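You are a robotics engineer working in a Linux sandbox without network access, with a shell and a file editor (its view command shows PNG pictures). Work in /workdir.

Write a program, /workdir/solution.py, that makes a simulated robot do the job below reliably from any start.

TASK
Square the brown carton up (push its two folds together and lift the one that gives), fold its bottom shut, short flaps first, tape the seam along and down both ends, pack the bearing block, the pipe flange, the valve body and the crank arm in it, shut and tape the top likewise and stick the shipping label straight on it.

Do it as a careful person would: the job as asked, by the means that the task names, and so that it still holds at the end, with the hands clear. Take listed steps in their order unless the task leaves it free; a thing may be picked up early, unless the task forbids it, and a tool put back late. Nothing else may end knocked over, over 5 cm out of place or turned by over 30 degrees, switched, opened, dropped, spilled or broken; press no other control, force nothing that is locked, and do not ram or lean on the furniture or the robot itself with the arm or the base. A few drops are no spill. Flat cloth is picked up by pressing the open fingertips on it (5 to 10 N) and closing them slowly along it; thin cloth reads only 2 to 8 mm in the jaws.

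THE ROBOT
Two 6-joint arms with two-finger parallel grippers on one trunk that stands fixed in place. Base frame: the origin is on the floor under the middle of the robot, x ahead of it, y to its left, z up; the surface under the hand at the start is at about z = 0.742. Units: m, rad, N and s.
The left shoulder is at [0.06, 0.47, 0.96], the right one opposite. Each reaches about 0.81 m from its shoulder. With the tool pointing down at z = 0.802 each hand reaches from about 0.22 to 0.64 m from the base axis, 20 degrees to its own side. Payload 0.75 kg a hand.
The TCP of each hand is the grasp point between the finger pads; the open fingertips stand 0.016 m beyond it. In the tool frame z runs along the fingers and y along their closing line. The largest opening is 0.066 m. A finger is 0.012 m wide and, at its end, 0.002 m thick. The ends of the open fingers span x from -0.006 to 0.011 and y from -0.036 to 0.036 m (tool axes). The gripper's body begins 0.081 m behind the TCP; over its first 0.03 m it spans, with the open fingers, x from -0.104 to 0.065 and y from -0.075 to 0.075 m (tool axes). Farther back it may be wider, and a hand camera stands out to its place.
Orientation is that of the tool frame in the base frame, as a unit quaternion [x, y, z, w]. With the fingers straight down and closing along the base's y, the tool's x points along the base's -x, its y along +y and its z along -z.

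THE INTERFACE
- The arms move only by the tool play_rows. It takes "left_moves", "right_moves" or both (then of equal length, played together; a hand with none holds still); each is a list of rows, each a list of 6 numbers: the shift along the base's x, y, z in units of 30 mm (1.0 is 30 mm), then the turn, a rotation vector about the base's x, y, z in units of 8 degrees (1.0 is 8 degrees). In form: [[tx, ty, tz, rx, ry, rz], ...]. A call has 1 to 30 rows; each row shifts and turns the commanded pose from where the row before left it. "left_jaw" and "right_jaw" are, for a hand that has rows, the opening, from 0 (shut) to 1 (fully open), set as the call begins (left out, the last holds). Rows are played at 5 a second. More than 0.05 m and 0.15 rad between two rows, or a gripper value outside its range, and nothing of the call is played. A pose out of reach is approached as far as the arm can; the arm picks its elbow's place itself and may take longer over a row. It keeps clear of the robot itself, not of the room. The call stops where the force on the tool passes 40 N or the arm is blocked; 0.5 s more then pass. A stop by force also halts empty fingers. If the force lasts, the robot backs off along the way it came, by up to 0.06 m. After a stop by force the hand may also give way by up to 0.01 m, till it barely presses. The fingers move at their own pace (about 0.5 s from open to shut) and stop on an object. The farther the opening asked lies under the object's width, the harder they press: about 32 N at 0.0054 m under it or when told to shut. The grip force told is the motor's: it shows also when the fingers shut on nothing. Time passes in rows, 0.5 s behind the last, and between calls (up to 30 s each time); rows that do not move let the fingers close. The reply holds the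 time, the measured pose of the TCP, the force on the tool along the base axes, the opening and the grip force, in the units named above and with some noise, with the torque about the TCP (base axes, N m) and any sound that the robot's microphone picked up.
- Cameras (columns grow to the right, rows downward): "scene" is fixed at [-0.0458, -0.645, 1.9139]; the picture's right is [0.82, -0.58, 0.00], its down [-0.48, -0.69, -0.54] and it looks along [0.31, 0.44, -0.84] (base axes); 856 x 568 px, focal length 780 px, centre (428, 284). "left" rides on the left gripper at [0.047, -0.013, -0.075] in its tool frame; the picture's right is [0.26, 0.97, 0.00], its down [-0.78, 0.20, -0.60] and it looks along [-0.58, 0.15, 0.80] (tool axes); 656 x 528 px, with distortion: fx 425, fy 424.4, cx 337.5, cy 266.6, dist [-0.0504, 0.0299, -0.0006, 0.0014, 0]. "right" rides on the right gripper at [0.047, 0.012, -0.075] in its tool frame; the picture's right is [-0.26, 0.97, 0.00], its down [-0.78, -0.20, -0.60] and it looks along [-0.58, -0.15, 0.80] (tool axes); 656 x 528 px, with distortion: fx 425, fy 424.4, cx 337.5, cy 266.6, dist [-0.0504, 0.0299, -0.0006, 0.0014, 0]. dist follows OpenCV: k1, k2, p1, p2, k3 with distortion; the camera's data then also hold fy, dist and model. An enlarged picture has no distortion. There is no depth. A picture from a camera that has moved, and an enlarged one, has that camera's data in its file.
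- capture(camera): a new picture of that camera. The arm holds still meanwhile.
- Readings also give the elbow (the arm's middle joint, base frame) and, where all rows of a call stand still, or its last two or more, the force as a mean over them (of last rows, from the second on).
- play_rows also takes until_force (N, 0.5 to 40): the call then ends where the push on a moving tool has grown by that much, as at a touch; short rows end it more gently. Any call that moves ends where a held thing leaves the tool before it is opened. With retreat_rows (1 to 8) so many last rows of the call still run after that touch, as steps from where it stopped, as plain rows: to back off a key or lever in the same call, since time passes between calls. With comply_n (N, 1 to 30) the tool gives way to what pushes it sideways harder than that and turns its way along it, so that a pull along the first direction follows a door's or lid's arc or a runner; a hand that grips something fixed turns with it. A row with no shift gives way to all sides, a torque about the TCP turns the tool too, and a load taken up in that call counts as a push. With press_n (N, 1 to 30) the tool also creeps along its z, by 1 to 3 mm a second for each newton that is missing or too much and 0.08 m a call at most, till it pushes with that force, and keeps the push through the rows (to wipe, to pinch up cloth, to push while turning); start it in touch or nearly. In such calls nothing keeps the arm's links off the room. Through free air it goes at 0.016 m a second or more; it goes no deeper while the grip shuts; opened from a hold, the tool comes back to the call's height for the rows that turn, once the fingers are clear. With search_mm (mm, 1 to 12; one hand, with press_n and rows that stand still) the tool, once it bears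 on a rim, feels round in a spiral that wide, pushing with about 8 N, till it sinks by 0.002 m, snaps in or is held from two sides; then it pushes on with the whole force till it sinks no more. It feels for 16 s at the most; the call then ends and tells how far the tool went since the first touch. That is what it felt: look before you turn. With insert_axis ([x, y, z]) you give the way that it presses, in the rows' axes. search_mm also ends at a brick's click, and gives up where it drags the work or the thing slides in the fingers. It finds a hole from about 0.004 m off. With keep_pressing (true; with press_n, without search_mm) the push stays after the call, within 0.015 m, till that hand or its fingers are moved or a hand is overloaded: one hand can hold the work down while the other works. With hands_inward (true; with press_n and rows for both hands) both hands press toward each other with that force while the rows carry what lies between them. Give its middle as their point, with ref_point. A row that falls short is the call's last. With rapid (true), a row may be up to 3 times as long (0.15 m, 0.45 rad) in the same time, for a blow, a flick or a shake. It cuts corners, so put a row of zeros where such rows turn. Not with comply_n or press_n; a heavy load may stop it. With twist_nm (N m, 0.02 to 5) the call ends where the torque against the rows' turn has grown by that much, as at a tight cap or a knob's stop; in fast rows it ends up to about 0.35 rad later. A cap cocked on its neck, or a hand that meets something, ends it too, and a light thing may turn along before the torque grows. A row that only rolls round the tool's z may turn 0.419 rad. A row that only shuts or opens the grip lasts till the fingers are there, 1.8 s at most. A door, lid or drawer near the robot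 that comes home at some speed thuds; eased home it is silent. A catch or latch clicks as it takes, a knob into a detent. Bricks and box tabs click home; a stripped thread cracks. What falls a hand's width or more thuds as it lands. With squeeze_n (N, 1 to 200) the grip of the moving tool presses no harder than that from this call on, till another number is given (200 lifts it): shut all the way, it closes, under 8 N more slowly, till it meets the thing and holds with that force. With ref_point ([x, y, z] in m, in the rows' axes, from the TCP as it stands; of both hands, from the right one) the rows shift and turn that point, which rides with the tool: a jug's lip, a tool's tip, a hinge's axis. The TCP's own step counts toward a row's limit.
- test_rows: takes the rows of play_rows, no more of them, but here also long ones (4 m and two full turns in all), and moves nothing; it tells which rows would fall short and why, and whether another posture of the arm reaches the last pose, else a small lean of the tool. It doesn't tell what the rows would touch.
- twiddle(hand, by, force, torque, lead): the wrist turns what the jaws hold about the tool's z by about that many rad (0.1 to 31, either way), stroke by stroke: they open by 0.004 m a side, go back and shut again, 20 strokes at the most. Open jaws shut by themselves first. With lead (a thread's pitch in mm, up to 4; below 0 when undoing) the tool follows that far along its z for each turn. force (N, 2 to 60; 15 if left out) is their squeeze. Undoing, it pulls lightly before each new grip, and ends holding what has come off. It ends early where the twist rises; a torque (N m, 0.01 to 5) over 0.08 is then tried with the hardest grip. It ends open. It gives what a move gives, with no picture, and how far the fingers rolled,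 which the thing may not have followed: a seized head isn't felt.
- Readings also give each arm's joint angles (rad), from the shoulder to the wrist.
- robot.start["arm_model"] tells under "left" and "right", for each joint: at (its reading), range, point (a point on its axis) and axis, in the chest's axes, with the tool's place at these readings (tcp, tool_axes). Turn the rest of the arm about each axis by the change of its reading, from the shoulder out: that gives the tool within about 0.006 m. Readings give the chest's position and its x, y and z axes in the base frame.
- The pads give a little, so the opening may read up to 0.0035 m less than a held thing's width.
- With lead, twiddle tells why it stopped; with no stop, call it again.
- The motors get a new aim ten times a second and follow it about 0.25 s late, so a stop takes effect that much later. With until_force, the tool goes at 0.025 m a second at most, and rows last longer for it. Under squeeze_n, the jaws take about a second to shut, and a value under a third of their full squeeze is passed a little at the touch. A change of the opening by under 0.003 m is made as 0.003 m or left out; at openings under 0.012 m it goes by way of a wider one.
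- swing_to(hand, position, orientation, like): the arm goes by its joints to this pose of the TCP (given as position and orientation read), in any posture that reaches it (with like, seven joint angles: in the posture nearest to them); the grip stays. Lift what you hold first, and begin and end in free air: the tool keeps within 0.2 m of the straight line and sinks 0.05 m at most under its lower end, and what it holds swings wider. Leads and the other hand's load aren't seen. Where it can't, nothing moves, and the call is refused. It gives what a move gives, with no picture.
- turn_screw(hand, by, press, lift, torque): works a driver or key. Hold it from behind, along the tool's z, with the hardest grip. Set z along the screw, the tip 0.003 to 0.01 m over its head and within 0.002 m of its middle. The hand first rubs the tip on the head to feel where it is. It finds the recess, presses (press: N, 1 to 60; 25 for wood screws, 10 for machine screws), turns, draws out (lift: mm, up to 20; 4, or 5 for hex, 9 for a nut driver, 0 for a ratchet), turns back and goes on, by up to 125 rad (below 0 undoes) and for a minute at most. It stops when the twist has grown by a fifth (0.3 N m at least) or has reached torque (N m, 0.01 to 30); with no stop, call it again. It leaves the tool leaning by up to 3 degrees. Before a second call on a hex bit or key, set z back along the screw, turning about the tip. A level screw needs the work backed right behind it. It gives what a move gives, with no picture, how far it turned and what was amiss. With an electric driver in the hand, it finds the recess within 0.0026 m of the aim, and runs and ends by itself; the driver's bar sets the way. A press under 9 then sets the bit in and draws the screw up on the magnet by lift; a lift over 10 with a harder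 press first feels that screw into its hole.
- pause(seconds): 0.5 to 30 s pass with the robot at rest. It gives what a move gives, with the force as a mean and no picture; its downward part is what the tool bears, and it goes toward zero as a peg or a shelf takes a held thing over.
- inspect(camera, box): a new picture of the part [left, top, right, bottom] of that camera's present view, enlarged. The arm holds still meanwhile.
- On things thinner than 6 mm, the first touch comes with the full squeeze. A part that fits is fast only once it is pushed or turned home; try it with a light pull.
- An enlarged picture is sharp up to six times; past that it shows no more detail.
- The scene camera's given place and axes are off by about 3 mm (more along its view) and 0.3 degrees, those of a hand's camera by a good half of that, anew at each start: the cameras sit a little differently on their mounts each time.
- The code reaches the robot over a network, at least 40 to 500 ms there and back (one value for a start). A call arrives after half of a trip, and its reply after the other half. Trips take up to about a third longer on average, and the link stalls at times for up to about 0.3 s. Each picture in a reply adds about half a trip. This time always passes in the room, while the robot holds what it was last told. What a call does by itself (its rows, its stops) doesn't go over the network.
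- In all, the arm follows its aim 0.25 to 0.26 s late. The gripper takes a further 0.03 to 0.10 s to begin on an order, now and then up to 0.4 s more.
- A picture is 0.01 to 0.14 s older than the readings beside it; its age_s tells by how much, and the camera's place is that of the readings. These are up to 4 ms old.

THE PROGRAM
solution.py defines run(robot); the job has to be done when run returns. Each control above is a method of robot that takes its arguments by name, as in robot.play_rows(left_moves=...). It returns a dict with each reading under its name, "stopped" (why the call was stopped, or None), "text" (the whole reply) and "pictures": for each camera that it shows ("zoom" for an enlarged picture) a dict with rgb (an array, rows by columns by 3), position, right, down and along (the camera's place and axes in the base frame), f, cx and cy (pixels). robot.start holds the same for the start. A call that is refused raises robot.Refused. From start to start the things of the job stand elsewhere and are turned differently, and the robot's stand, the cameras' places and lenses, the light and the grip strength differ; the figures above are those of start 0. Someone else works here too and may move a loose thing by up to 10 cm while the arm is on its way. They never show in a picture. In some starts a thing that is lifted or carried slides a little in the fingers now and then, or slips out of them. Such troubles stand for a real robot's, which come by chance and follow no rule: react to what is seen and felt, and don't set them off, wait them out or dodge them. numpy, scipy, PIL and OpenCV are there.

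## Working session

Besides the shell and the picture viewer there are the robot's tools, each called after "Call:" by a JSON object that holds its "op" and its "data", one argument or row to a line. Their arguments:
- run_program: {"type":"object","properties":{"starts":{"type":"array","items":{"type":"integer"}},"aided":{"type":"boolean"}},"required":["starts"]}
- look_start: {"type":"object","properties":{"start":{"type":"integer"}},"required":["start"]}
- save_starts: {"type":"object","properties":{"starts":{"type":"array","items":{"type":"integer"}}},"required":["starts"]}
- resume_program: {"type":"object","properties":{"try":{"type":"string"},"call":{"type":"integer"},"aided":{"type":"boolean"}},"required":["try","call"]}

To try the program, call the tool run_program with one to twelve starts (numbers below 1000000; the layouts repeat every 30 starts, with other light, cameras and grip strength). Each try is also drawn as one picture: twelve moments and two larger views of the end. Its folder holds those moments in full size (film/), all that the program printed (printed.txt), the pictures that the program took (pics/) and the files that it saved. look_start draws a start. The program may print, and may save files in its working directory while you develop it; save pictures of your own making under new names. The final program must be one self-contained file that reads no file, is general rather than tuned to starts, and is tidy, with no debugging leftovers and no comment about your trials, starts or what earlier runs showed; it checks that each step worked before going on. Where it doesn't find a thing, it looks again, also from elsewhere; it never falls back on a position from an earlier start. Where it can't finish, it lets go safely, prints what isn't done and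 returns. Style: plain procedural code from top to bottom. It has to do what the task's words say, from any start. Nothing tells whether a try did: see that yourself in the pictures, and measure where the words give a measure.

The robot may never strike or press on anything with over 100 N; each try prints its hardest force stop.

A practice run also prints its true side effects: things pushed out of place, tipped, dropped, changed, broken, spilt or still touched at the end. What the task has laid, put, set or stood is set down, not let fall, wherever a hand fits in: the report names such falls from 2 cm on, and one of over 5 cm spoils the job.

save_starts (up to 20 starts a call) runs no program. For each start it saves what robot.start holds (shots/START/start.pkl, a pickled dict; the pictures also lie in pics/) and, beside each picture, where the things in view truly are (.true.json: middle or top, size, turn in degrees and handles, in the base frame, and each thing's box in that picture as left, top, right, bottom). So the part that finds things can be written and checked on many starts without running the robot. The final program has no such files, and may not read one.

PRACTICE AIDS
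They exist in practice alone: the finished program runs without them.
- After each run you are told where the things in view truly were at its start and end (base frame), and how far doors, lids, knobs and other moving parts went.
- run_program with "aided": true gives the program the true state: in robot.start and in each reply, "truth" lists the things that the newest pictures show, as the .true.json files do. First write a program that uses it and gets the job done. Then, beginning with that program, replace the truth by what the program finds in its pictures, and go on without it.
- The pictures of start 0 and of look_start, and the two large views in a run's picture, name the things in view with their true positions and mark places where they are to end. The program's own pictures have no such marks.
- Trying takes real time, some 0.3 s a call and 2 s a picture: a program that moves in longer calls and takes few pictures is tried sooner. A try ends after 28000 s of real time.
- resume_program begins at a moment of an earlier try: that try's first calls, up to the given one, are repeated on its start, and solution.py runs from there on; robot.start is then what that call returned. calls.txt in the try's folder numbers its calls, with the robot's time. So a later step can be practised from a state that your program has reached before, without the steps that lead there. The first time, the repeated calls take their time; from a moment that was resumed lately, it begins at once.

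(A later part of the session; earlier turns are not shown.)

```bash
cd /workdir; cat src/flaps.py src/seam.py src/parts.py
```

```text
from things import *

# ---------------------------------------------------------------- folding the upper flaps of the standing carton

LONG_FLAP = {"left": "back", "right": "front"}
CREASE_MOMENT = {"left": 0.20, "right": 0.20, "front": 0.29, "back": 0.29}
SPRING_BACK, OVERBENT = 57 * DEG, 143
HOLD_OPENING, HOLD_PLACE, HOLD_FORCE = 0.036, -0.064, 14.0


def crease(box, wall, angle=0.0):
    """Frame on an upper flap's crease: x along it, -y out to the flap's tip, z out of its inner face."""
    return front_frame(box) @ flap_frame(wall_frames(box["fold"]), wall, -1, angle)


def flap_angle(box, wall):
    return box["flaps"].get((wall, -1), 0.0) / DEG


def with_flaps(box, degrees, *walls):
    return box | {"flaps": box["flaps"] | {(wall, -1): degrees * DEG for wall in walls}}


def solids_without(box, *walls):
    keep = [3 * k + n for k, wall in enumerate(WALLS) for n in range(3) if n != 1 or wall not in walls]
    return box_solids(box)[keep]


def room_for(T, others, opening=0.0):
    return clearance(at(T, hand_solids(opening)), others)


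def over_carton(box, ahead, aside, twist):
    """Tool axes with the fingers down and the wrist leant to the carton's far end and to its left; untwisted, the jaws close across it."""
    return rz(box["place"][2] - np.pi / 2) @ rot((-aside, ahead, 0)) @ rz(twist) @ axes(-EZ, EY)


def bending_step(box, wall, R, face, degrees, out, along=0.0, off=0.0, opening=0.0):
    """The pose at which the fingers just touch a flap's outer (-1) or inner (1) face, and the push that holds it at that angle.

    Open jaws straddle the flap and bear on it with their hind finger."""
    frame = crease(box, wall, degrees * DEG)
    hind = face * np.sign(R[:, 1] @ crease(box, wall)[:3, 2])
    T = tip_pose(at(frame, (along, -out, 0)) - hind * opening / 2 * R[:, 1], R)
    ends = at(inv(frame) @ T, hand_solids(opening)[[int(hind < 0)] if opening else [0, 1]])
    points = (ends[:, ::2, None] + np.linspace(0, 1, 25)[:, None] * (ends[:, 1::2] - ends[:, ::2])[:, :, None]).reshape(-1, 3)
    touch = min(points[points[:, 1] > -FLAP], key=lambda p: face * p[2])
    bent = np.clip(-face * (degrees - flap_angle(box, wall)) * DEG / SPRING_BACK, 0, 1)
    away = (BOARD / 2 - face * touch[2]) * frame[:3, 2] + off * crease(box, wall, max(degrees, 0) * DEG)[:3, 2]
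    return shifted(T, face * away), face * frame[:3, 2] * CREASE_MOMENT[wall] * bent / touch[1]


def remembering(make):
    """The same function of an array, keeping its last result."""
    last = {}

    def made(x):
        if last.get("x") is not x:
            last.update(x=x, result=make(x))
        return last["result"]
    return made


def come_to_flaps(S, steps, jaws, up):
    """Both hands come down from above to their first steps."""
    above = {hand: eased(hand, shifted(steps[hand][0][0], up * EZ)) for hand in HANDS}
    travel(S, **above, floor=at(above["right"], TIP)[2], jaws=jaws)
    settle(S, *HANDS, within=0.005, tries=1)
    peek(S, "above")
    move(S, *(steps[hand][0][0] for hand in HANDS), step=0.02)
    settle(S, *HANDS)
    peek(S, "start")


def short_flap_steps(box, x, marks):
    """Both hands' steps for their leans and twists, first and last, and their place on the flaps."""
    steps = {}
    for hand, (first, last) in zip(HANDS, x[:12].reshape(2, 2, 3)):
        steps[hand] = [bending_step(box, hand, over_carton(box, *(first + np.clip((a - 60) / 80, 0, 1) * (last - first))), -1, a, x[13], SIDE[hand] * x[12], off)
                       for a, off in marks]
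    return steps


def plan_short_flaps(box):
    others, angles = solids_without(box, "left", "right"), (0, 50, 80, 110, OVERBENT)
    poses = remembering(lambda x: {hand: [T for T, _ in steps] for hand, steps in short_flap_steps(box, x, [(a, 0.0) for a in angles]).items()})

    def gripping(x):
        normals = np.abs([crease(box, hand, angles[k] * DEG)[:3, 2] @ poses(x)[hand][k][:3, :3] for hand in HANDS for k in (2, 4)])
        return [(x[13] - 0.03) / 0.004, (0.05 - x[13]) / 0.004, (0.6 - normals[:, 0].max()) / 0.1, (0.85 - normals[:, 1].max()) / 0.08,
                (0.6 - np.abs(np.diff(x[:12].reshape(2, 2, 3), axis=1)).max()) / 0.1]

    starts = [np.append(vec(*turns) * DEG, (along, 0.035)) for *turns, along in (
        (-25, 9, 288, 0, 13, 265, 3, 3, 274, -2, 14, 273, 0.034), (-28, 5, 92, -1, -7, 92, -8, -10, 91, 0, -8, 86, -0.011),
        (-25, 1, 248, 0, -3, 271, 8, -17, 67, -1, -9, 88, 0.022), (-23, 0, 274, 1, 3, 269, 4, -19, 289, 0, -6, 269, 0.037))]
    x, score = climb(starts, [0.06, 0.06, 0.12] * 4 + [0.006, 0.002], gripping, lambda x: [ease(hand, poses(x)[hand])[0] / 0.5 for hand in HANDS],
                     lambda x: [room_for(T, others) / 0.008 for hand in HANDS for T in poses(x)[hand][2:]],
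                     lambda x: [room_for(A, at(B, hand_solids(0.0))) / 0.015 for A, B in zip(poses(x)["left"][1:], poses(x)["right"][1:])])
    note("short plan", score, x[:12] / DEG, x[12:])
    return x


def fold_short_flaps(S, box):
    """The hands fold a short flap each, against one another, and bend it far in, since it springs back."""
    x, first = plan_short_flaps(box), min(flap_angle(box, hand) for hand in HANDS)
    steps = short_flap_steps(box, x, [(first, 0.018), (first, 0.003)] + [(a, 0.0) for a in range(OVERBENT, int(first) + 5, -11)[::-1]] + [(OVERBENT, 0.0)] * 3)
    come_to_flaps(S, steps, {hand: 0.0 for hand in HANDS}, 0.085)
    bear_along(S, {hand: steps[hand][1:] for hand in HANDS})
    peek(S, "bent")
    rest(S, 10)
    note("reached", [at(inv(crease(box, hand)), tip(S, hand)) for hand in HANDS])
    steps = short_flap_steps(with_flaps(box, 85, *HANDS), x, [(125, 0.0), (108, 0.0), (90, 0.002), (75, 0.01)])
    bear_along(S, steps, most=0.0)
    move(S, *(shifted(S["aim"][hand], 0.10 * EZ) for hand in HANDS), step=0.02)
    peek(S, "free")


def left_flap_step(box, x, degrees, out=FLAP - HOLD_OPENING / 2, off=0.0):
    """The left jaws straddle their flap, so that they end with a finger on each long flap."""
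    return bending_step(box, "back", over_carton(box, x[0], 0, x[1]), -1, degrees, out - min(degrees, 0) / 5000, -HOLD_PLACE, off, HOLD_OPENING)


def right_flap_step(box, x, degrees, off=0.0):
    return bending_step(box, "front", over_carton(box, *x[2:5]), -1, degrees, x[5] - min(degrees, 0) / 3000, HOLD_PLACE + x[6], off * (1.3 - min(degrees, 0) / 30))


def plan_long_flaps(box):
    poses = remembering(lambda x: {"left": [left_flap_step(box, x, *mark)[0] for mark in ((flap_angle(box, "back"), 0.025, 0.01), (10, 0.025), (60,), (90,))],
                                   "right": [right_flap_step(box, x, *mark)[0] for mark in ((flap_angle(box, "front"), 0.01), (60,), (90,), (90,))]})
    starts = [np.append(vec(-45, left, 10, -40, right) * DEG, (0.04, 0.004)) for left in (0, 180) for right in range(0, 360, 45)]
    x, score = climb(starts, (0, 0, 0.08, 0.08, 0.15, 0.002, 0.003),
                     lambda x: [(x[5] - 0.034) / 0.006, (0.014 - abs(x[6])) / 0.007, (0.62 - abs(poses(x)["right"][-1][2, 0])) / 0.1, (0.95 - np.hypot(*x[2:4])) / 0.1],
                     lambda x: [ease(hand, poses(x)[hand])[0] / 0.5 for hand in HANDS],
                     lambda x: [room_for(A, at(B, hand_solids(0.0)), HOLD_OPENING) / 0.012 for A, B in zip(poses(x)["left"][1:], poses(x)["right"][1:])])
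    note("long plan", score, x[:5] / DEG, x[5:])
    return x


def angles_up_to(first, last):
    return np.linspace(first, last, max(2, int((last - first) / 11)) + 1)[1:]


def fold_long_flaps(S, box):
    """The right hand folds its flap against the left one, low on the other flap; then it holds the carton down, and the left hand folds and holds both."""
    x, left, right = plan_long_flaps(box), flap_angle(box, "back"), flap_angle(box, "front")
    steps = {"left": [left_flap_step(box, x, left, 0.025, off) for off in (0.011, 0.001)], "right": [right_flap_step(box, x, right, off) for off in (0.011, 0.001)]}
    stops = [left_flap_step(box, x, degrees, 0.025) for degrees in np.arange(left, max(left, 0) + 15)]
    for degrees in (*angles_up_to(right, 90), 90):
        steps["right"].append(right_flap_step(box, x, degrees))
        steps["left"].append(next((stop for stop in stops if np.hypot(*stop[1][:2]) >= 0.8 * np.hypot(*steps["right"][-1][1][:2])), stops[-1]))
    come_to_flaps(S, steps, {"left": HOLD_OPENING, "right": 0.0}, 0.085)
    bear_along(S, {hand: steps[hand][1:] for hand in HANDS}, most=4.0)
    S["push"] = {"left": np.zeros(3), "right": -HOLD_FORCE * EZ}
    move(S, [left_flap_step(box, x, left, *mark)[0] for mark in ((0.025, 0.004), (FLAP - HOLD_OPENING / 2, 0.004))], S["aim"]["right"], step=0.008)
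    peek(S, "right down")
    bear_along(S, {"left": [left_flap_step(box, x, degrees) for degrees in (*angles_up_to(left, 90), 90)]}, most=4.0)
    S["push"] = {"left": -HOLD_FORCE * EZ, "right": np.zeros(3)}
    move(S, [S["aim"]["left"]] * 3, S["aim"]["right"])
    go(S, "right", shifted(S["aim"]["right"], 0.06 * EZ - 0.04 * S["aim"]["right"][:3, 2]), step=0.015)
    note("held", lag(S, "left") * 1000)
    peek(S, "held")


def hold_long_flaps(S, box):
    """The left hand comes down on the shut flaps."""
    T = left_flap_step(box, plan_long_flaps(box), 90)[0]
    travel(S, left=shifted(T, 0.05 * EZ), floor=at(T, TIP)[2] + 0.05, jaws={"left": HOLD_OPENING})
    go(S, "left", shifted(T, 0.012 * EZ))
    settle(S, "left")
    S["push"]["left"] = -HOLD_FORCE * EZ
    go(S, "left", T, step=0.003)


def swinging_steps(box, x, last, shares):
    steps = {}
    for hand, turn in zip(HANDS, x.reshape(2, 3)):
        first = flap_angle(box, LONG_FLAP[hand])
        steps[hand] = [bending_step(box, LONG_FLAP[hand], over_carton(box, *turn), -np.sign(last), first + share * (last - first), 0.054, off=off) for share, off in shares]
    return steps


def swing_long_flaps(S, box, last):
    """Bend both long flaps to an angle, outward or inward, and let them spring back."""
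    poses = remembering(lambda x: {hand: [T for T, _ in steps] for hand, steps in swinging_steps(box, x, last, [(0, 0.01), (1, 0.0)]).items()})
    lean = 10 if last < 0 else 30
    starts = [vec(0, lean, left, 0, -lean, right) * DEG for left in (90, -90) for right in (90, -90)]
    x, score = climb(starts, [0.06, 0.06, 0.12] * 2, lambda x: [ease(hand, poses(x)[hand])[0] / 0.5 for hand in HANDS],
                     lambda x: [room_for(poses(x)[hand][0], solids_without(box, "front", "back")) / 0.01 for hand in HANDS],
                     lambda x: [room_for(A, at(B, hand_solids(0.0))) / 0.02 for A, B in zip(poses(x)["left"], poses(x)["right"])])
    note("swing plan", score, x / DEG)
    steps = swinging_steps(box, x, last, [(0, 0.01)] + [(share, 0.0) for share in np.linspace(0, 1, 7)] + [(1, 0.0)])
    come_to_flaps(S, steps, {hand: 0.0 for hand in HANDS}, 0.065)
    bear_along(S, {hand: steps[hand][1:] for hand in HANDS}, most=3.0)
    peek(S, "swung")
    S["push"] = {hand: np.zeros(3) for hand in HANDS}
    move(S, *([steps[hand][5][0], steps[hand][3][0], shifted(steps[hand][1][0], 0.06 * EZ)] for hand in HANDS), step=0.015)
    peek(S, "free")
from gun import *

# ---------------------------------------------------------------- looking at the tape


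def seam_points(box, along, across):
    """Points on the tape's way: along the top from its middle, and on down the end walls."""
    u, v = np.meshgrid(along, across, indexing="ij")
    return at(seam_frame(box), np.stack([np.clip(u, -END, END) - v * np.tan(box["fold"] - np.pi / 2), v, np.minimum(END - abs(u), 0.0)], -1))


def end_view(S, box, end):
    """A picture of the far (-1) or the near (1) end wall and of the top beside it."""
    hand, frame = HANDS[end < 0], seam_frame(box)
    target, things = at(frame, (end * END, 0, -0.015)), np.concatenate([obstacles(S, *S["packed"]), box_solids(box), ROBOT_TRUNK])
    viewing = remembering(lambda x: viewing_pose(hand, target, x[3], leaning(*x[:3])))

    def facing(x):
        sight = unit(at(viewing(x), (0.047, 0, -0.075)) - target) @ frame[:3, :3]
        return [(end * sight[0] - 0.3) / 0.3, (sight[2] - 0.3) / 0.25, (0.34 - x[3]) / 0.06]

    starts = [vec(25 * DEG, towards * DEG, closing * DEG, 0.25) for towards in range(0, 360, 45) for closing in range(0, 360, 45)]
    x, score = climb(starts, (0.1, 0.2, 0.2, 0.02), facing, lambda x: ease(hand, [viewing(x)])[0] / 0.4, lambda x: room_for(viewing(x), things, JAW) / 0.04, rounds=150)
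    note("end view", end, score, x[:3] / DEG, x[3], facing(x))
    travel(S, **{hand: viewing(x), other_hand(hand): parked(other_hand(hand))}, floor=frame[2, 3] + 0.06, jaws={hand: JAW})
    rest(S)
    return look(S, hand)


def tape_shown(box, views):
    """For each two centimetres of the tape's way, from the far end on: 1 where a view shows tape, 0 where the views show bare board, else nan."""
    along = np.concatenate([-END - vec(0.052, 0.032, 0.012), np.linspace(-0.104, 0.104, 12), END + vec(0.012, 0.032, 0.052)])
    points = seam_points(box, (along[:, None] + vec(-0.004, 0, 0.004)).ravel(), vec(-0.05, -0.043, -0.036, -0.012, -0.007, 0.007, 0.012, 0.036, 0.043, 0.05))
    normals = np.where(abs(along[:, None]) > END, np.sign(along[:, None]) * EX, EZ) @ seam_frame(box)[:3, :3].T
    contrast = np.full(len(along), np.nan)
    for view in views:
        uv, sight = project(view, points), view["T"][:3, 3] - points[1::3, 4]
        clear = sample(cv2.copyMakeBorder(view["hidden"].astype(np.float32), 2, 2, 2, 2, cv2.BORDER_CONSTANT, value=1), uv + 2).reshape(len(along), -1).max(1) < 0.5
        clear &= np.sum(sight * normals, 1) > 0.2 * np.linalg.norm(sight, axis=1)
        tint = sample(view["red"] - view["blue"], uv).reshape(len(along), 3, -1)
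        one, band, other = (np.median(part, (1, 2)) for part in np.split(tint, (3, 7), axis=2))
        contrast = np.fmax(contrast, np.where(clear, band - np.maximum(one, other), np.nan))
    note("tape", np.round(contrast, 2))
    return np.where(np.isnan(contrast), np.nan, contrast > 0.18)
from flaps import *

# ---------------------------------------------------------------- packing

FLOOR_Z = MAT_Z + 2 * BOARD
# For each part: where the fingertips take it, its width there, whether it is round there, and its quarter of the floor.
HOLDS = {"bearing block": (vec(0, 0, 0.011), 0.041, False, vec(-1, -1)), "pipe flange": (vec(0, 0, 0.014), 0.029, True, vec(1, 1)),
         "valve body": (vec(0, 0, 0.015), 0.036, False, vec(-1, 1)), "crank arm": (vec(-0.0305, 0, 0.008), 0.029, True, vec(1, -1))}


def floor_frame(box):
    """Frame on the carton's floor: x along it, away from the robot, and z up."""
    return pose((*box["place"][:2], FLOOR_Z), rz(box["place"][2] - np.pi / 2))


def packing_poses(name, box, x):
    """The tool in the part's frame and the part in the carton, for a twist and pitch of the grip and a place, turn and tilt."""
    twist, pitch, u, v, turn, *tilt = x
    grip = tip_pose(HOLDS[name][0], rz(twist) @ ry(pitch) @ axes(-EZ, EY))
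    placed = pose((u, v, 0), rot((*tilt, 0)) @ rz(turn))
    return grip, floor_frame(box) @ shifted(placed, -EZ * at(placed, SHAPES[name]["solids"])[..., 2].min())


def plan_packing(S, name, box):
    hand, (_, size, round_, quarter), solids = SHAPES[name]["hand"], HOLDS[name], SHAPES[name]["solids"]
    lying_at, carton = S["things"][name], box_solids(box)
    inside = np.concatenate([carton[np.ptp(carton[..., 2], axis=1) > 0.02]] + [S["solids"][other] for other in S["packed"]])
    beside = np.concatenate([obstacles(S, name), carton])

    def in_quarter(x):
        corners = at(inv(floor_frame(box)) @ packing_poses(name, box, x)[1], solids).reshape(-1, 3)[:, :2] * quarter
        return np.concatenate([(corners.min(0) + 0.003) / 0.006, (vec(LENGTH, WIDTH) / 2 - corners.max(0)) / 0.008,
                               [(26 * DEG - abs(x[1])) / 0.1, (16 * DEG - np.hypot(*x[5:])) / 0.07]])

    def within_reach(x):
        grip, placed = packing_poses(name, box, x)
        return [ease(hand, [lying_at @ grip])[0] / 0.5, ease(hand, [placed @ grip, shifted(placed @ grip, 0.11 * EZ)])[0] / 0.45]

    def room(x):
        grip, placed = packing_poses(name, box, x)
        return [room_for(placed @ grip, inside, size + 0.008) / 0.007, clearance(at(placed, solids), inside) / 0.007,
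                room_for(lying_at @ grip, beside, size + 0.02) / 0.006]

    starts = [vec(twist, 0, *(quarter * (0.046, 0.031)), turn, 0.15 * quarter[1], 0) for turn in (0, np.pi)
              for twist in np.arange(0, 360, 30 if round_ else 180) * DEG]
    x, score = climb(starts, (0.15 * round_, 0.08, 0.004, 0.003, 0.08, 0.05, 0.05), in_quarter, within_reach, room)
    note("pack plan", name, score, x[:2] / DEG, x[2:4], x[4:] / DEG, in_quarter(x), within_reach(x), room(x))
    return packing_poses(name, box, x)


def take_part(S, name, grip):
    """Close the jaws on a part and lift it."""
    hand, size, T = SHAPES[name]["hand"], HOLDS[name][1], S["things"][name] @ grip
    travel(S, **{hand: shifted(T, 0.06 * EZ)}, floor=0.84, jaws={hand: size + 0.02})
    go(S, hand, shifted(T, 0.035 * EZ), step=0.015)
    settle(S, hand)
    if not still_there(S, name):
        raise Trouble("the %s has been moved" % name)
    go(S, hand, T, step=0.012)
    settle(S, hand, tries=2)
    set_jaw(S, hand, 0.0, 5)
    S["load"][hand], S["taken"][hand] = (TIP, 1.5), (T, width(S, hand))
    go(S, hand, shifted(T, 0.05 * EZ * holds(S, hand, size)), step=0.012)
    note("lifted", lag(S, hand) * 1000, width(S, hand))
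    if not holds(S, hand, size):
        release(S, hand, size + 0.02)
        raise Trouble("the %s isn't in the jaws" % name)


def put_part(S, name, T):
    """Lower the held part into the carton till it stands, and let go."""
    hand, size = SHAPES[name]["hand"], HOLDS[name][1]
    above = eased(hand, shifted(T, 0.205 * EZ))
    travel(S, **{hand: above}, floor=0.97)
    settle(S, hand, within=0.004, tries=1)
    for height, step in ((0.11, 0.025), (0.045, 0.02), (0.010, 0.012)):
        go(S, hand, shifted(T, height * EZ), step=step)
        settle(S, hand, tries=2)
    feel(S, hand, -EZ, 0.02, step=0.003, behind=0.003)
    note("set down", (tool(S, hand)[:3, 3] - T[:3, 3]) * 1000, lag(S, hand) * 1000, width(S, hand))
    release(S, hand, size + 0.008)
    go(S, hand, shifted(T, 0.03 * EZ), step=0.01)
    go(S, hand, [shifted(T, 0.11 * EZ), above])


def move_part(S, name):
    hand = SHAPES[name]["hand"]
    travel(S, **{other_hand(hand): parked(other_hand(hand))}, floor=0.98)
    find_thing(S, name, 0.24)
    grip, placed = plan_packing(S, name, S["box"])
    take_part(S, name, grip)
    put_part(S, name, placed @ grip)


def seen_in_carton(S, name):
    hand, middle = SHAPES[name]["hand"], floor_frame(S["box"])[:3, 3]
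    target = at(floor_frame(S["box"]), (*HOLDS[name][3] * (0.046, 0.031), 0.02))
    travel(S, **{hand: overhead(hand, target, 0.33)}, floor=0.96, jaws={hand: JAW})
    rest(S)
    return spot(S, look(S, hand), name, middle, 0.12, FLOOR_Z)


def pack(S, name):
    for _ in range(4):
        attempt(S, move_part, name)
        find_carton(S, S["box"], loose=UPPER_FLAPS)
        frame = seen_in_carton(S, name)
        if frame is not None:
            note("packed", name, at(inv(floor_frame(S["box"])), frame[:3, 3]) * 1000)
            remember(S, name, frame)
            S["packed"].append(name)
            return
    raise Trouble("the %s isn't in the carton" % name)
```

```bash
cd /workdir; cat src/gun.py src/dev.py
```

```text
from parts import *

# ---------------------------------------------------------------- the tape gun

# The gun's frame lies in the middle of its outline: x from the handle to the roller, z out of the hub.
ROLLER, GUN_NOSE, GUN_PINCH, GUN_MIDDLE = vec(0.1415, -0.050, 0.0), vec(0.150, -0.045, -0.029), vec(-0.046, -0.018, -0.018), vec(0.025, -0.005, -0.003)
GUN_WEIGHT, ROLLER_RADIUS, HANDLE_WIDTH, DROOP = 3.0, 0.012, 0.023, 39 * DEG
GUN_HANDLE = np.array([block(vec(-0.1535, -0.029, -0.016) + cut, vec(-0.024, -0.007, 0.016) - cut)
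                       for cut in (0.004 * (1 - unit(way)) for way in BOX_CORNERS[1:7])])
GUN_ROLL = np.array([at(pose((0.0355, 0.0092, 0), rz(k * 15 * DEG)), block((-0.054, -0.0071, -0.024), (0.054, 0.0071, 0.024))) for k in range(12)])


def gun_grip(droop):
    """The tool in the gun's frame, once the gun has swung down about the fingertips by this much."""
    return tip_pose(GUN_PINCH, ry(-droop) @ axes(-EZ, -EY))


def droop_of(grip):
    return np.arctan2(grip[0, 2], -grip[2, 2])


def lying_gun(S):
    return shifted(S["things"]["tape gun"], -GUN_NOSE[2] * EZ)


def within_wrist(G, about, more=0.0):
    """The lying gun, turned about one of its points as far as the wrist's roll needs, and more."""
    roll = arm_solutions("right", G @ gun_grip(0))[0][5]
    return G @ turned(np.eye(4), EZ * np.sign(roll) * (max(0.0, abs(roll) - 161 * DEG) + more), about)


def raised_gun(G, pitch):
    """The gun with its handle raised and its nose on the bench, drawn back to where the arm reaches it well."""
    gun = turned(np.eye(4), EY * pitch, GUN_NOSE)
    return G @ shifted(gun, EX * (GUN_PINCH - at(gun, GUN_PINCH) - max(0.0, G[0, 3] - 0.47) * pitch ** 2 / 1.2))


def fit_grip(S, guess):
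    """The tool in the gun's frame as the hand's camera shows it, or None where the gun isn't in the jaws."""
    if not 0.016 < width(S, "right") < 0.032:
        return None
    view, T = look(S, "right"), tool(S, "right")
    view["hidden"][:] = 0

    def grip(x):
        return turned(shifted(guess, x[:3]), x[3:], at(guess, TIP) + x[:3])

    def model(x):
        return [("red", at(T @ inv(grip(x)), solids)) for solids in (GUN_HANDLE, GUN_ROLL)]

    fits = [fit_outlines(S, model, vec(0, 0, 0, 0, swing, 0), (0.01, 0.001, 0.005, 0.02, 0.15, 0.06), [view], (40, 28, 18, 12, 8, 5)) for swing in (0, -0.15, 0.15)]
    x, _, counts = max(fits, key=lambda fit: fit[2][0, 1] / max(fit[2][0, 0], 200))
    note("grip", x[:3] * 1000, x[3:] / DEG, droop_of(grip(x)) / DEG, [(round(f[0][4] / DEG, 1), *f[2][0].tolist()) for f in fits])
    show_fit([view], model(x))
    return grip(x) if counts[0, 1] > 60 else guess


def carry_gun(S, grip):
    S["grip"], S["point"]["right"], S["load"]["right"] = grip, at(inv(grip), ROLLER), (at(inv(grip), GUN_MIDDLE), GUN_WEIGHT)


def let_go_of_gun(S):
    S["grip"], S["point"]["right"], S["load"]["right"], S["push"]["right"] = None, TIP, (TIP, 0.0), np.zeros(3)
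    set_jaw(S, "right", 0.05, squeeze_n=200)
    go(S, "right", eased("right", shifted(S["aim"]["right"], 0.10 * EZ)), step=0.02)


def take_gun(S):
    """Pinch the handle lightly and raise it, so that the gun swings in the jaws; then grip hard and lift it by standing it on its nose."""
    for _ in range(4):
        find_thing(S, "tape gun", 0.34)
        G = lying_gun(S)
        T = within_wrist(G, GUN_PINCH) @ gun_grip(0)
        travel(S, right=shifted(T, 0.07 * EZ), jaws={"right": 0.055}, floor=0.85)
        go(S, "right", shifted(T, 0.035 * EZ), step=0.015)
        settle(S, "right")
        if still_there(S, "tape gun"):
            go(S, "right", T, step=0.012)
            settle(S, "right", tries=2)
            set_jaw(S, "right", 0.0, 7, squeeze_n=20)
        if holds(S, "right", HANDLE_WIDTH):
            poses = [raised_gun(within_wrist(G, GUN_PINCH, s * 12 * DEG), s * 62 * DEG) @ gun_grip(min(s * 62 * DEG, DROOP))
                     for s in np.linspace(0, 1, 10)[1:]]
            note("raise", ease("right", poses)[0])
            S["grip"], S["load"]["right"] = gun_grip(DROOP), (TIP, 0.7 * GUN_WEIGHT)
            go(S, "right", poses[:5], step=0.012)
            set_jaw(S, "right", 0.0, 2, squeeze_n=200)
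            go(S, "right", poses[5:], step=0.015)
            peek(S, "stood")
            carry_gun(S, S["grip"])
            go(S, "right", shifted(poses[-1], 0.05 * EZ), step=0.015)
            if holds(S, "right", HANDLE_WIDTH):
                return
        let_go_of_gun(S)
    raise Trouble("the tape gun doesn't stay in the hand")


def lay_gun_down(S):
    """The nose comes down first; then the handle, which swings back in the jaws."""
    G, S["push"]["right"] = within_wrist(lying_gun(S), GUN_PINCH), np.zeros(3)
    travel(S, right=eased("right", shifted(raised_gun(G, 62 * DEG) @ S["grip"], 0.09 * EZ)), floor=1.05)
    grip = check_grip(S)
    poses = [raised_gun(G, s * 55 * DEG) @ turned(grip, EY * droop_of(grip) * max(0.0, 1 - s / 0.7), at(grip, TIP)) for s in np.linspace(1, 0, 8)]
    note("lay", ease("right", poses)[0])
    go(S, "right", shifted(poses[0], 0.03 * EZ), step=0.02)
    settle(S, "right", within=0.004)
    peek(S, "nose")
    go(S, "right", poses[0], step=0.01)
    S["load"]["right"] = (TIP, 0.5 * GUN_WEIGHT)
    go(S, "right", poses[1:-1], step=0.012)
    S["load"]["right"] = (TIP, 0.0)
    go(S, "right", [poses[-1]] * 3, step=0.008)
    note("laid", lag(S, "right") * 1000)
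    peek(S, "laid")
    let_go_of_gun(S)


# ---------------------------------------------------------------- taping

END, OFF_FACE, ROLL_STEP = LENGTH / 2 + BOARD, 0.012, 0.009
# For each face: the way and strength of the push, the roller's first and last place in the seam's frame, the gun's lean
# at these, and how often the roll rasps on the way, which it does once for each two centimetres of tape.
FAR_WALL = (EX, 4.5, vec(-END - ROLLER_RADIUS, 0, -0.052), vec(-END - ROLLER_RADIUS, 0, -0.008), 0, -3, 3)
TOP = (-EZ, 6.0, vec(0.006 - END, 0, ROLLER_RADIUS), vec(END - 0.009, 0, ROLLER_RADIUS), -3, -9, 12)
NEAR_WALL = (-EX, 3.4, vec(END + ROLLER_RADIUS, 0, -0.007), vec(END + ROLLER_RADIUS, 0, -0.050), -77, -70, 3)


def seam_frame(box):
    """Frame on the middle of the shut carton's top, with x along the seam towards the robot."""
    return pose((*box["place"][:2], middle_frame(box)[2, 3] + HALF_LONG + BOARD / 2), rz(box["place"][2] + np.pi / 2))


def heard(S, sound):
    return any(sound in line for line in S["reply"]["text"].split("\n") if line.startswith("heard"))


def roller_at(S, run):
    """Where the roller is by the joints: along the seam, beside it and over the top."""
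    return at(inv(run["frame"]), at(tool(S, "right"), S["point"]["right"]))


def taping_pose(S, run, place, lean):
    """The tool with the roller at a place in the seam's frame and the handle trailing by the lean."""
    R = np.column_stack([-EZ, -EX, EY]) @ rz(-lean * DEG)
    return run["frame"] @ pose(place + run["aside"] * EY - R @ ROLLER, R) @ S["grip"]


def check_grip(S):
    rest(S)
    grip = fit_grip(S, S["grip"])
    if grip is None:
        let_go_of_gun(S)
        raise Trouble("the tape gun has slipped out of the hand")
    carry_gun(S, grip)
    return grip


def roll_to(S, run, places, lean, push=np.zeros(3), step=0.007):
    """Take the roller through places with a push, both in the seam's frame."""
    S["push"]["right"] = run["frame"][:3, :3] @ push
    go(S, "right", [taping_pose(S, run, place, a) for place, a in zip(np.atleast_2d(places), np.resize(lean, 9))], step=step, turn=9 * step)
    note("r %d %d %d L%d P %.1f %.1f lag %.0f %.0f %.0f" % (*(np.atleast_2d(places)[-1] + run["aside"] * EY) * 1000, np.ravel(lean)[-1], *push[::2], *(np.atleast_2d(places)[-1] + run["aside"] * EY - roller_at(S, run)) * 1000), true_side(S), *[l[7:22] for l in S["reply"]["text"].split("\n") if l.startswith("heard")])


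def spot_on(face, way, off=0.0):
    """The roller's place and the gun's lean some way along a face."""
    share = way / np.linalg.norm(face[3] - face[2])
    return face[2] + share * (face[3] - face[2]) - off * face[0], face[4] + share * (face[5] - face[4])


def set_roller(S, run, face, press):
    """From free air, bring the roller to bear on a face. Returns the sounds that this made."""
    sounds = set()
    check_grip(S)
    roll_to(S, run, *spot_on(face, run["way"], OFF_FACE))
    settle(S, "right")
    for share in (0.3, 1.0):
        roll_to(S, run, *spot_on(face, run["way"]), share * press * face[0])
        sounds |= {sound for sound in ("rip", "snap") if heard(S, sound)}
    return sounds


def roll_on(S, run, face, press, until):
    """Roll while the tape comes off. Returns whether it did so all the way."""
    ahead, drag = unit(face[3] - face[2]), 0.6 * (face is not TOP)
    while run["way"] < until and run["rasps"] < face[6]:
        run["way"] = min(run["way"] + ROLL_STEP, until)
        place, lean = spot_on(face, run["way"])
        roll_to(S, run, place + run["trim"] * EY, lean, press * face[0] + drag * ahead)
        behind = place + run["aside"] * EY - roller_at(S, run)
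        drag, run["trim"] = np.clip(drag + 90 * behind @ ahead, -1.0, 4.0), np.clip(run["trim"] + 0.5 * behind[1], -0.012, 0.012)
        if heard(S, "snap") or run["way"] - behind @ ahead - run["laid"] > 0.033 and not heard(S, "rip"):
            return False
        if heard(S, "rip"):
            run["laid"], run["rasps"] = run["way"] - behind @ ahead, run["rasps"] + 1
    return run["rasps"] == face[6] or until - run["laid"] < (0.024 if face is TOP else 0.012)


def tape_face(S, run, face, share=1.0):
    """Roll the tape on over a face, or on from where it stopped. Where the roll falls silent, go back and try to one side."""
    aside, bearing = run["aside"], run["face"] is face
    if not bearing:
        run.update(face=face, way=0.0, laid=0.0, rasps=0)
    for shift, more in ((0, 0), (-0.012, 0.5), (0.012, 0.5), (0, 1.2), (-0.024, 1.0), (0.024, 1.0)):
        if more or not bearing:
            run.update(aside=aside + shift, trim=0.0)
            sounds = set_roller(S, run, face, face[1] + more)
            if run["rasps"] == 0 and "rip" in sounds:
                run.update(rasps=1, whole=run["whole"] and (face is FAR_WALL or "snap" not in sounds))
            elif sounds:
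                run["rasps"] = max(run["rasps"] - 1, 1)
        if run["rasps"] > 0 and roll_on(S, run, face, face[1] + more, share * np.linalg.norm(face[3] - face[2])):
            return
        back = min(run["laid"] + 0.003, run["way"])
        roll_to(S, run, *zip(spot_on(face, run["way"], OFF_FACE), spot_on(face, back, OFF_FACE)))
        run["way"] = back
    raise Trouble("the tape doesn't come off the roll")


def round_edge(S, run, after):
    """In free air from the end of one face to the start of the next."""
    (start, lean), (goal, next_lean) = spot_on(run["face"], run["way"], OFF_FACE), spot_on(after, 0.0, OFF_FACE)
    roll_to(S, run, *spot_on(run["face"], run["way"], 0.002))
    roll_to(S, run, [start, start + 0.85 * after[0] * ((goal - start) @ after[0]), goal], [lean, next_lean, next_lean], step=0.012)


def hold_beside_seam(S, frame):
    """The left hand gets out of the gun's way and holds the carton down by its left flap."""
    poses = [frame @ tip_pose(vec(-0.02, -0.056, 0), axes(vec(-np.sin(tilt) * np.sin(skew), np.sin(tilt) * np.cos(skew), -np.cos(tilt)), sense * EX))
             for tilt in (35 * DEG, 45 * DEG) for skew in (0, 20 * DEG) for sense in (1, -1)]
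    T = best_of(poses, lambda T: ease("left", [T])[0] / 0.7)[0]
    lift_off(S, "left")
    go(S, "left", [shifted(S["aim"]["left"], frame[:3, :3] @ away) for away in ((0.02, 0, 0.016), (0.03, -0.11, 0.016))], step=0.015)
    travel(S, left=shifted(T, frame[:3, :3] @ (0, -0.04, 0.03)), floor=frame[2, 3] + 0.03, jaws={"left": JAW})
    peek(S, "left off")
    go(S, "left", shifted(T, 0.012 * EZ))
    settle(S, "left")
    S["push"]["left"] = -14 * EZ
    go(S, "left", T, step=0.003)
    peek(S, "left on")


def cut_tape(S, run):
    """Tipping the gun on the near wall brings its blade to the tape."""
    place = NEAR_WALL[3] - 0.008 * EZ
    check_grip(S)
    for lean in (-62, -52, -46, -41, -36, -31):
        roll_to(S, run, place, lean, -3.0 * EX - 1.0 * EZ)
        if heard(S, "snap"):
            break
    roll_to(S, run, place + 0.035 * EX, lean)


def lay_tape(S, box):
    """Up the far wall, along the seam and down the near wall."""
    run = {"frame": seam_frame(box), "face": None, "aside": -0.005, "whole": True}
    start = FAR_WALL[2] - 0.022 * EX
    travel(S, right=taping_pose(S, run, vec(start[0], 0.08, 0.035), 0), floor=run["frame"][2, 3] + 0.2)
    check_grip(S)
    roll_to(S, run, [start * vec(1, 0, 0), start], 0, step=0.015)
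    tape_face(S, run, FAR_WALL)
    peek(S, "far")
    round_edge(S, run, TOP)
    tape_face(S, run, TOP, 0.55)
    peek(S, "middle")
    hold_beside_seam(S, run["frame"])
    tape_face(S, run, TOP)
    round_edge(S, run, NEAR_WALL)
    peek(S, "edge")
    tape_face(S, run, NEAR_WALL)
    peek(S, "near")
    cut_tape(S, run)
    roll_to(S, run, vec(0.15, 0.03, 0.05), -30, step=0.015)
    withdraw(S, "left")
    peek(S, "off")
    note("whole", run["whole"])
import pickle,sys,os,json
import motion
from motion import *
LOG=[None]
def fmt(x):
    if isinstance(x,np.ndarray): return np.round(x,4).tolist() if x.dtype.kind=='f' else x.tolist()
    if isinstance(x,(float,np.floating)): return round(float(x),4)
    if isinstance(x,(tuple,list)): return [fmt(y) for y in x]
    if isinstance(x,dict): return {k:fmt(y) for k,y in x.items()}
    return x
def L(*a):
    if LOG[0] is None: LOG[0]=open('log.txt','w')
    print(*[fmt(x) for x in a],file=LOG[0],flush=True)
def hook():
    for m in list(sys.modules.values()):
        if getattr(m,'__file__','') and str(m.__file__).startswith('/workdir/src') and hasattr(m,'note'): m.note=L; m.peek=peek_; m.show_fit=show_fit_; m.bear_note=bear_note_; m.tape_pictures=tape_pictures_; m.true_side=true_side_
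def save(S,tag):
    n=S['robot']._n-1+S.get('call0',0)
    d={k:v for k,v in S.items() if k not in('robot','views')}
    d['call0']=n
    d['scene']={k:v for k,v in d['scene'].items() if k in('rgb','T','f','c','camera','read')}
    pickle.dump(d,open(f'state_{tag}.pkl','wb')); L('== saved',tag,'call',n,'t',S['reply']['t'])
def load(robot,run,tag):
    S=pickle.load(open(f'/workdir/runs/{run}/state_{tag}.pkl','rb')); S['robot']=robot
    if 'joints' not in S:
        S['joints']={h:read_joints(S['reply'],h)+offsets(S,h) for h in HANDS};S['heading']={h:np.zeros(6) for h in HANDS}
    for k in('push','pushing'): S.setdefault(k,{h:np.zeros(3) for h in HANDS})
    if int(run[:3])<68:
        for h in HANDS: S['bias'][h][3:]=S['bias'][h][3:]@S['aim'][h][:3,:3]
    S.setdefault('point',{h:TIP for h in HANDS});S.setdefault('load',{h:(TIP,0.0) for h in HANDS})
    if int(run[:3])<73:
        for h in HANDS:
            S['bias'][h]=np.zeros(6);O=orders_for(S,h,[S['aim'][h]])[0][0];A=S['order'][h]
            S['bias'][h]=np.concatenate([A[:3,3]-O[:3,3],rotvec(O[:3,:3].T@A[:3,:3])])
    S.setdefault('grip',None);S.setdefault('taken',{})
    return S
def truth(r):
    return {t['name'].replace('brown carton ',''):t for t in r.get('truth',[])}
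def show(S,tag='',hands=HANDS):
    r=S['reply']
    for h in hands: L(tag,h,'t',r['t'],'tip',tip(S,h),'lag',(lag(S,h)[:3]*1000).round(1),(lag(S,h)[3:]/DEG).round(1),'F',r[h+'_contact_force'],'w',width(S,h))
def angles(S,tag='',r=None):
    t=truth(r or S['reply'])
    c=t.get('brown carton',{})
    if c: CARTON[0]=c
    up=c and c['centre'][2]<.83 and abs(c['tilt']-90)<30
    L(tag,c.get('centre'),c.get('yaw'),c.get('tilt'),' '.join(sorted(''.join(w[0] if w!='back' else 'k' for w in k.split())+'=%.0f'%v['now'] for k,v in t.items() if 'now' in v and abs(v['now'])>2.5 and k not in('back wall','right wall') and not (up and 'bottom' in k and abs(v['now']-90)<4))))
def snap(S,tag,c=(0.42,0,0.8),r=0.22,cams=()):
    uv=project(S['scene'],np.array(c)+block((-r*0.7,-r,-0.06),(r*0.7,r,r*0.5)))
    h,w=S['scene']['rgb'].shape[:2]
    k=min(1,max(np.ptp(uv[:,0])/w,np.ptp(uv[:,1])/h,1/6));size=k*vec(w,h)
    co=np.clip((uv.min(0)+uv.max(0)-size)/2,0,vec(w,h)-size)
    rr=S['robot'].inspect(camera='scene',box=[int(v) for v in (*co,*(co+size))])
    S['snapn']=S.get('snapn',0)+1
    cv2.imwrite(f"s_{S['snapn']:03d}_{tag}.png",rr['pictures']['zoom']['rgb'][...,::-1])
    for cam in cams:
        cv2.imwrite(f"s_{S['snapn']:03d}_{tag}_{cam}.png",S['robot'].capture(camera=cam)['pictures'][cam]['rgb'][...,::-1])
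    if 'truth' in rr: angles(S,tag,rr)
    return rr
def fold(S,tag='',cams=()):
    t=truth(snap(S,tag,cams=cams))
    return t['left wall']['now'] if 'left wall' in t else t['right wall']['now'] if 'right wall' in t else 180-t['back wall']['now']
def draw(v,groups):
    im=v['rgb'].copy()
    im[v['hidden']>0]=im[v['hidden']>0]//2+np.array([0,0,60],'u1')
    for name,sol in groups:
        s=(line_samples if sol.shape[1]==2 else outline_samples)(v,v['T'],sol,3)
        if len(s):
            for p in project(v,edge_points(sol.reshape(-1,3),s)): cv2.circle(im,(int(round(p[0])),int(round(p[1]))),1,(255,0,255),-1)
    return im
NF=[0]
def show_fit_(views,groups):
    NF[0]+=1
    cv2.imwrite(f'f_{NF[0]:03d}.png',np.hstack([cv2.resize(draw(v,groups),(int(v['rgb'].shape[1]*400/v['rgb'].shape[0]),400),interpolation=cv2.INTER_AREA) for v in views])[...,::-1])
def true_things(start):
    d=pickle.load(open('/workdir/tools/layouts.pkl','rb'))[start%30]
    return {n:t for n,t in d.items() if 'carton' not in n}
def true_obstacles(start):
    out=[]
    for n,t in true_things(start).items():
        s=np.array(t['size'])/2;lo,hi=t['foot_top_z']
        if abs(t['tilt']-90)<30: s=s[[0,2,1]]
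        out.append(at(pose((*t['centre'][:2],0),rz(t['yaw']*DEG)),block((-s[0],-s[1],lo),(s[0],s[1],hi))))
    return np.array(out)
def keep_view(v,tag):
    pickle.dump({k:v[k] for k in v if k in('rgb','T','f','c','camera','read','hidden','joints','jitter')},open(f'view_{tag}.pkl','wb'))
    cv2.imwrite(f's_v_{tag}.png',v['rgb'][...,::-1])
def load_view(path):
    v=pickle.load(open(path,'rb'))
    soft=cv2.GaussianBlur(v['rgb'].astype(np.float32),(0,0),0.7);log=np.log(soft+6)
    v.update(soft=soft,red=log[...,0]-log[...,1],blue=log[...,2]-log[...,1],light=log[...,1]);return v
def fake_things(S,start):
    from things import SHAPES,remember,thing_frame
    T=true_things(start);S['things']={};S['solids']={};S.setdefault('packed',[])
    for n in SHAPES:
        t=T.get(n) or T.get({'label':'shipping label','tape gun':'red tape gun'}.get(n))
        if t is None: t={'centre':{'tape gun':(.55,-.37),'valve body':(.3,.5),'label':(.58,.3)}[n],'yaw':-90 if n=='label' else 0}
        remember(S,n,thing_frame(*t['centre'][:2],(t['yaw']+90*(n=='label'))*DEG))
TAGS='seen square up short1 tape1 over open packed short2 tape2 label'.split()
PICS=[False]
def peek_(S,tag,**k):
    if PICS[0] or tag in('STOP','FAILED'): snap(S,tag,**k)
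    else: angles(S,tag)
def drive(robot,steps,first=None,last=None,run=None,pics=False,tags=None):
    import traceback,time,motion,main
    names=tags or TAGS; PICS[0]=pics
    S=load(robot,run,first) if first else motion.begin(robot)
    for n,(_,f) in list(zip(names,steps))[names.index(first)+1 if first else 0:names.index(last)+1 if last else None]:
        t0=time.process_time()
        try: f(S)
        except Exception as e:
            L('!! FAILED',n,repr(e),traceback.format_exc()[-600:] if not isinstance(e,Trouble) else '')
            print('FAILED',n,repr(e)); snap(S,'FAILED'); return S
        save(S,n); L('cpu',round(time.process_time()-t0,1))
    if not last: main.clear_hands(S); snap(S,'end')
    return S
def bear_note_(S,k):
    r=lambda v:' '.join('%.1f'%x for x in v)
    angles(S,'bear %d L %s | %s R %s | %s'%(k,r(S['push']['left']),r(lag(S,'left')[:3]*1000),r(S['push']['right']),r(lag(S,'right')[:3]*1000)))
def tape_strip(box,views,tag):
    from seam import seam_points
    P=seam_points(box,np.arange(-.215,.215,.0005),np.arange(-.06,.06,.0005))
    cv2.imwrite(f't_{tag}.png',np.vstack([sample(v['rgb'],project(v,P)).transpose(1,0,2) for v in views])[...,::-1])

def tape_pictures_(S,box):
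    from seam import end_view
    box=box|{'flaps':box['flaps']|{k:np.pi/2 for k in (('front',-1),('back',-1),('left',-1),('right',-1))}}
    vs=[end_view(S,box,e) for e in (-1,1)]; tag=box['stance'][:2]
    for v,e in zip(vs,'ab'): keep_view(v,tag+e)
    pickle.dump(box,open(f'box_{tag}.pkl','wb')); tape_strip(box,vs,tag)

CARTON=[None]
def true_side_(S):
    t=truth(S['reply']); g=t.get('red tape gun'); c=t.get('brown carton') or CARTON[0]
    if not g or not c: return '?'
    a=c['yaw']*DEG; yh=vec(-np.sin(a),np.cos(a),0); up=1 if abs(wrap(a-150*DEG))<1.5 else -1
    G=tool(S,'right')@inv(S['grip']); dy=wrap((g['yaw']-c['yaw']+180)*DEG+np.pi*(up<0)); flat=abs(G[2,0])<.8
    return '[y %.0f %s]'%(((np.array(g['centre'])-c['centre'])@yh*up-.0768*up-(.15*np.sin(dy) if flat else .1415*np.sin((g['tilt']-90)*DEG)))*1000,'yaw %.0f'%(dy/DEG) if flat else 't%s'%g['tilt'])
```

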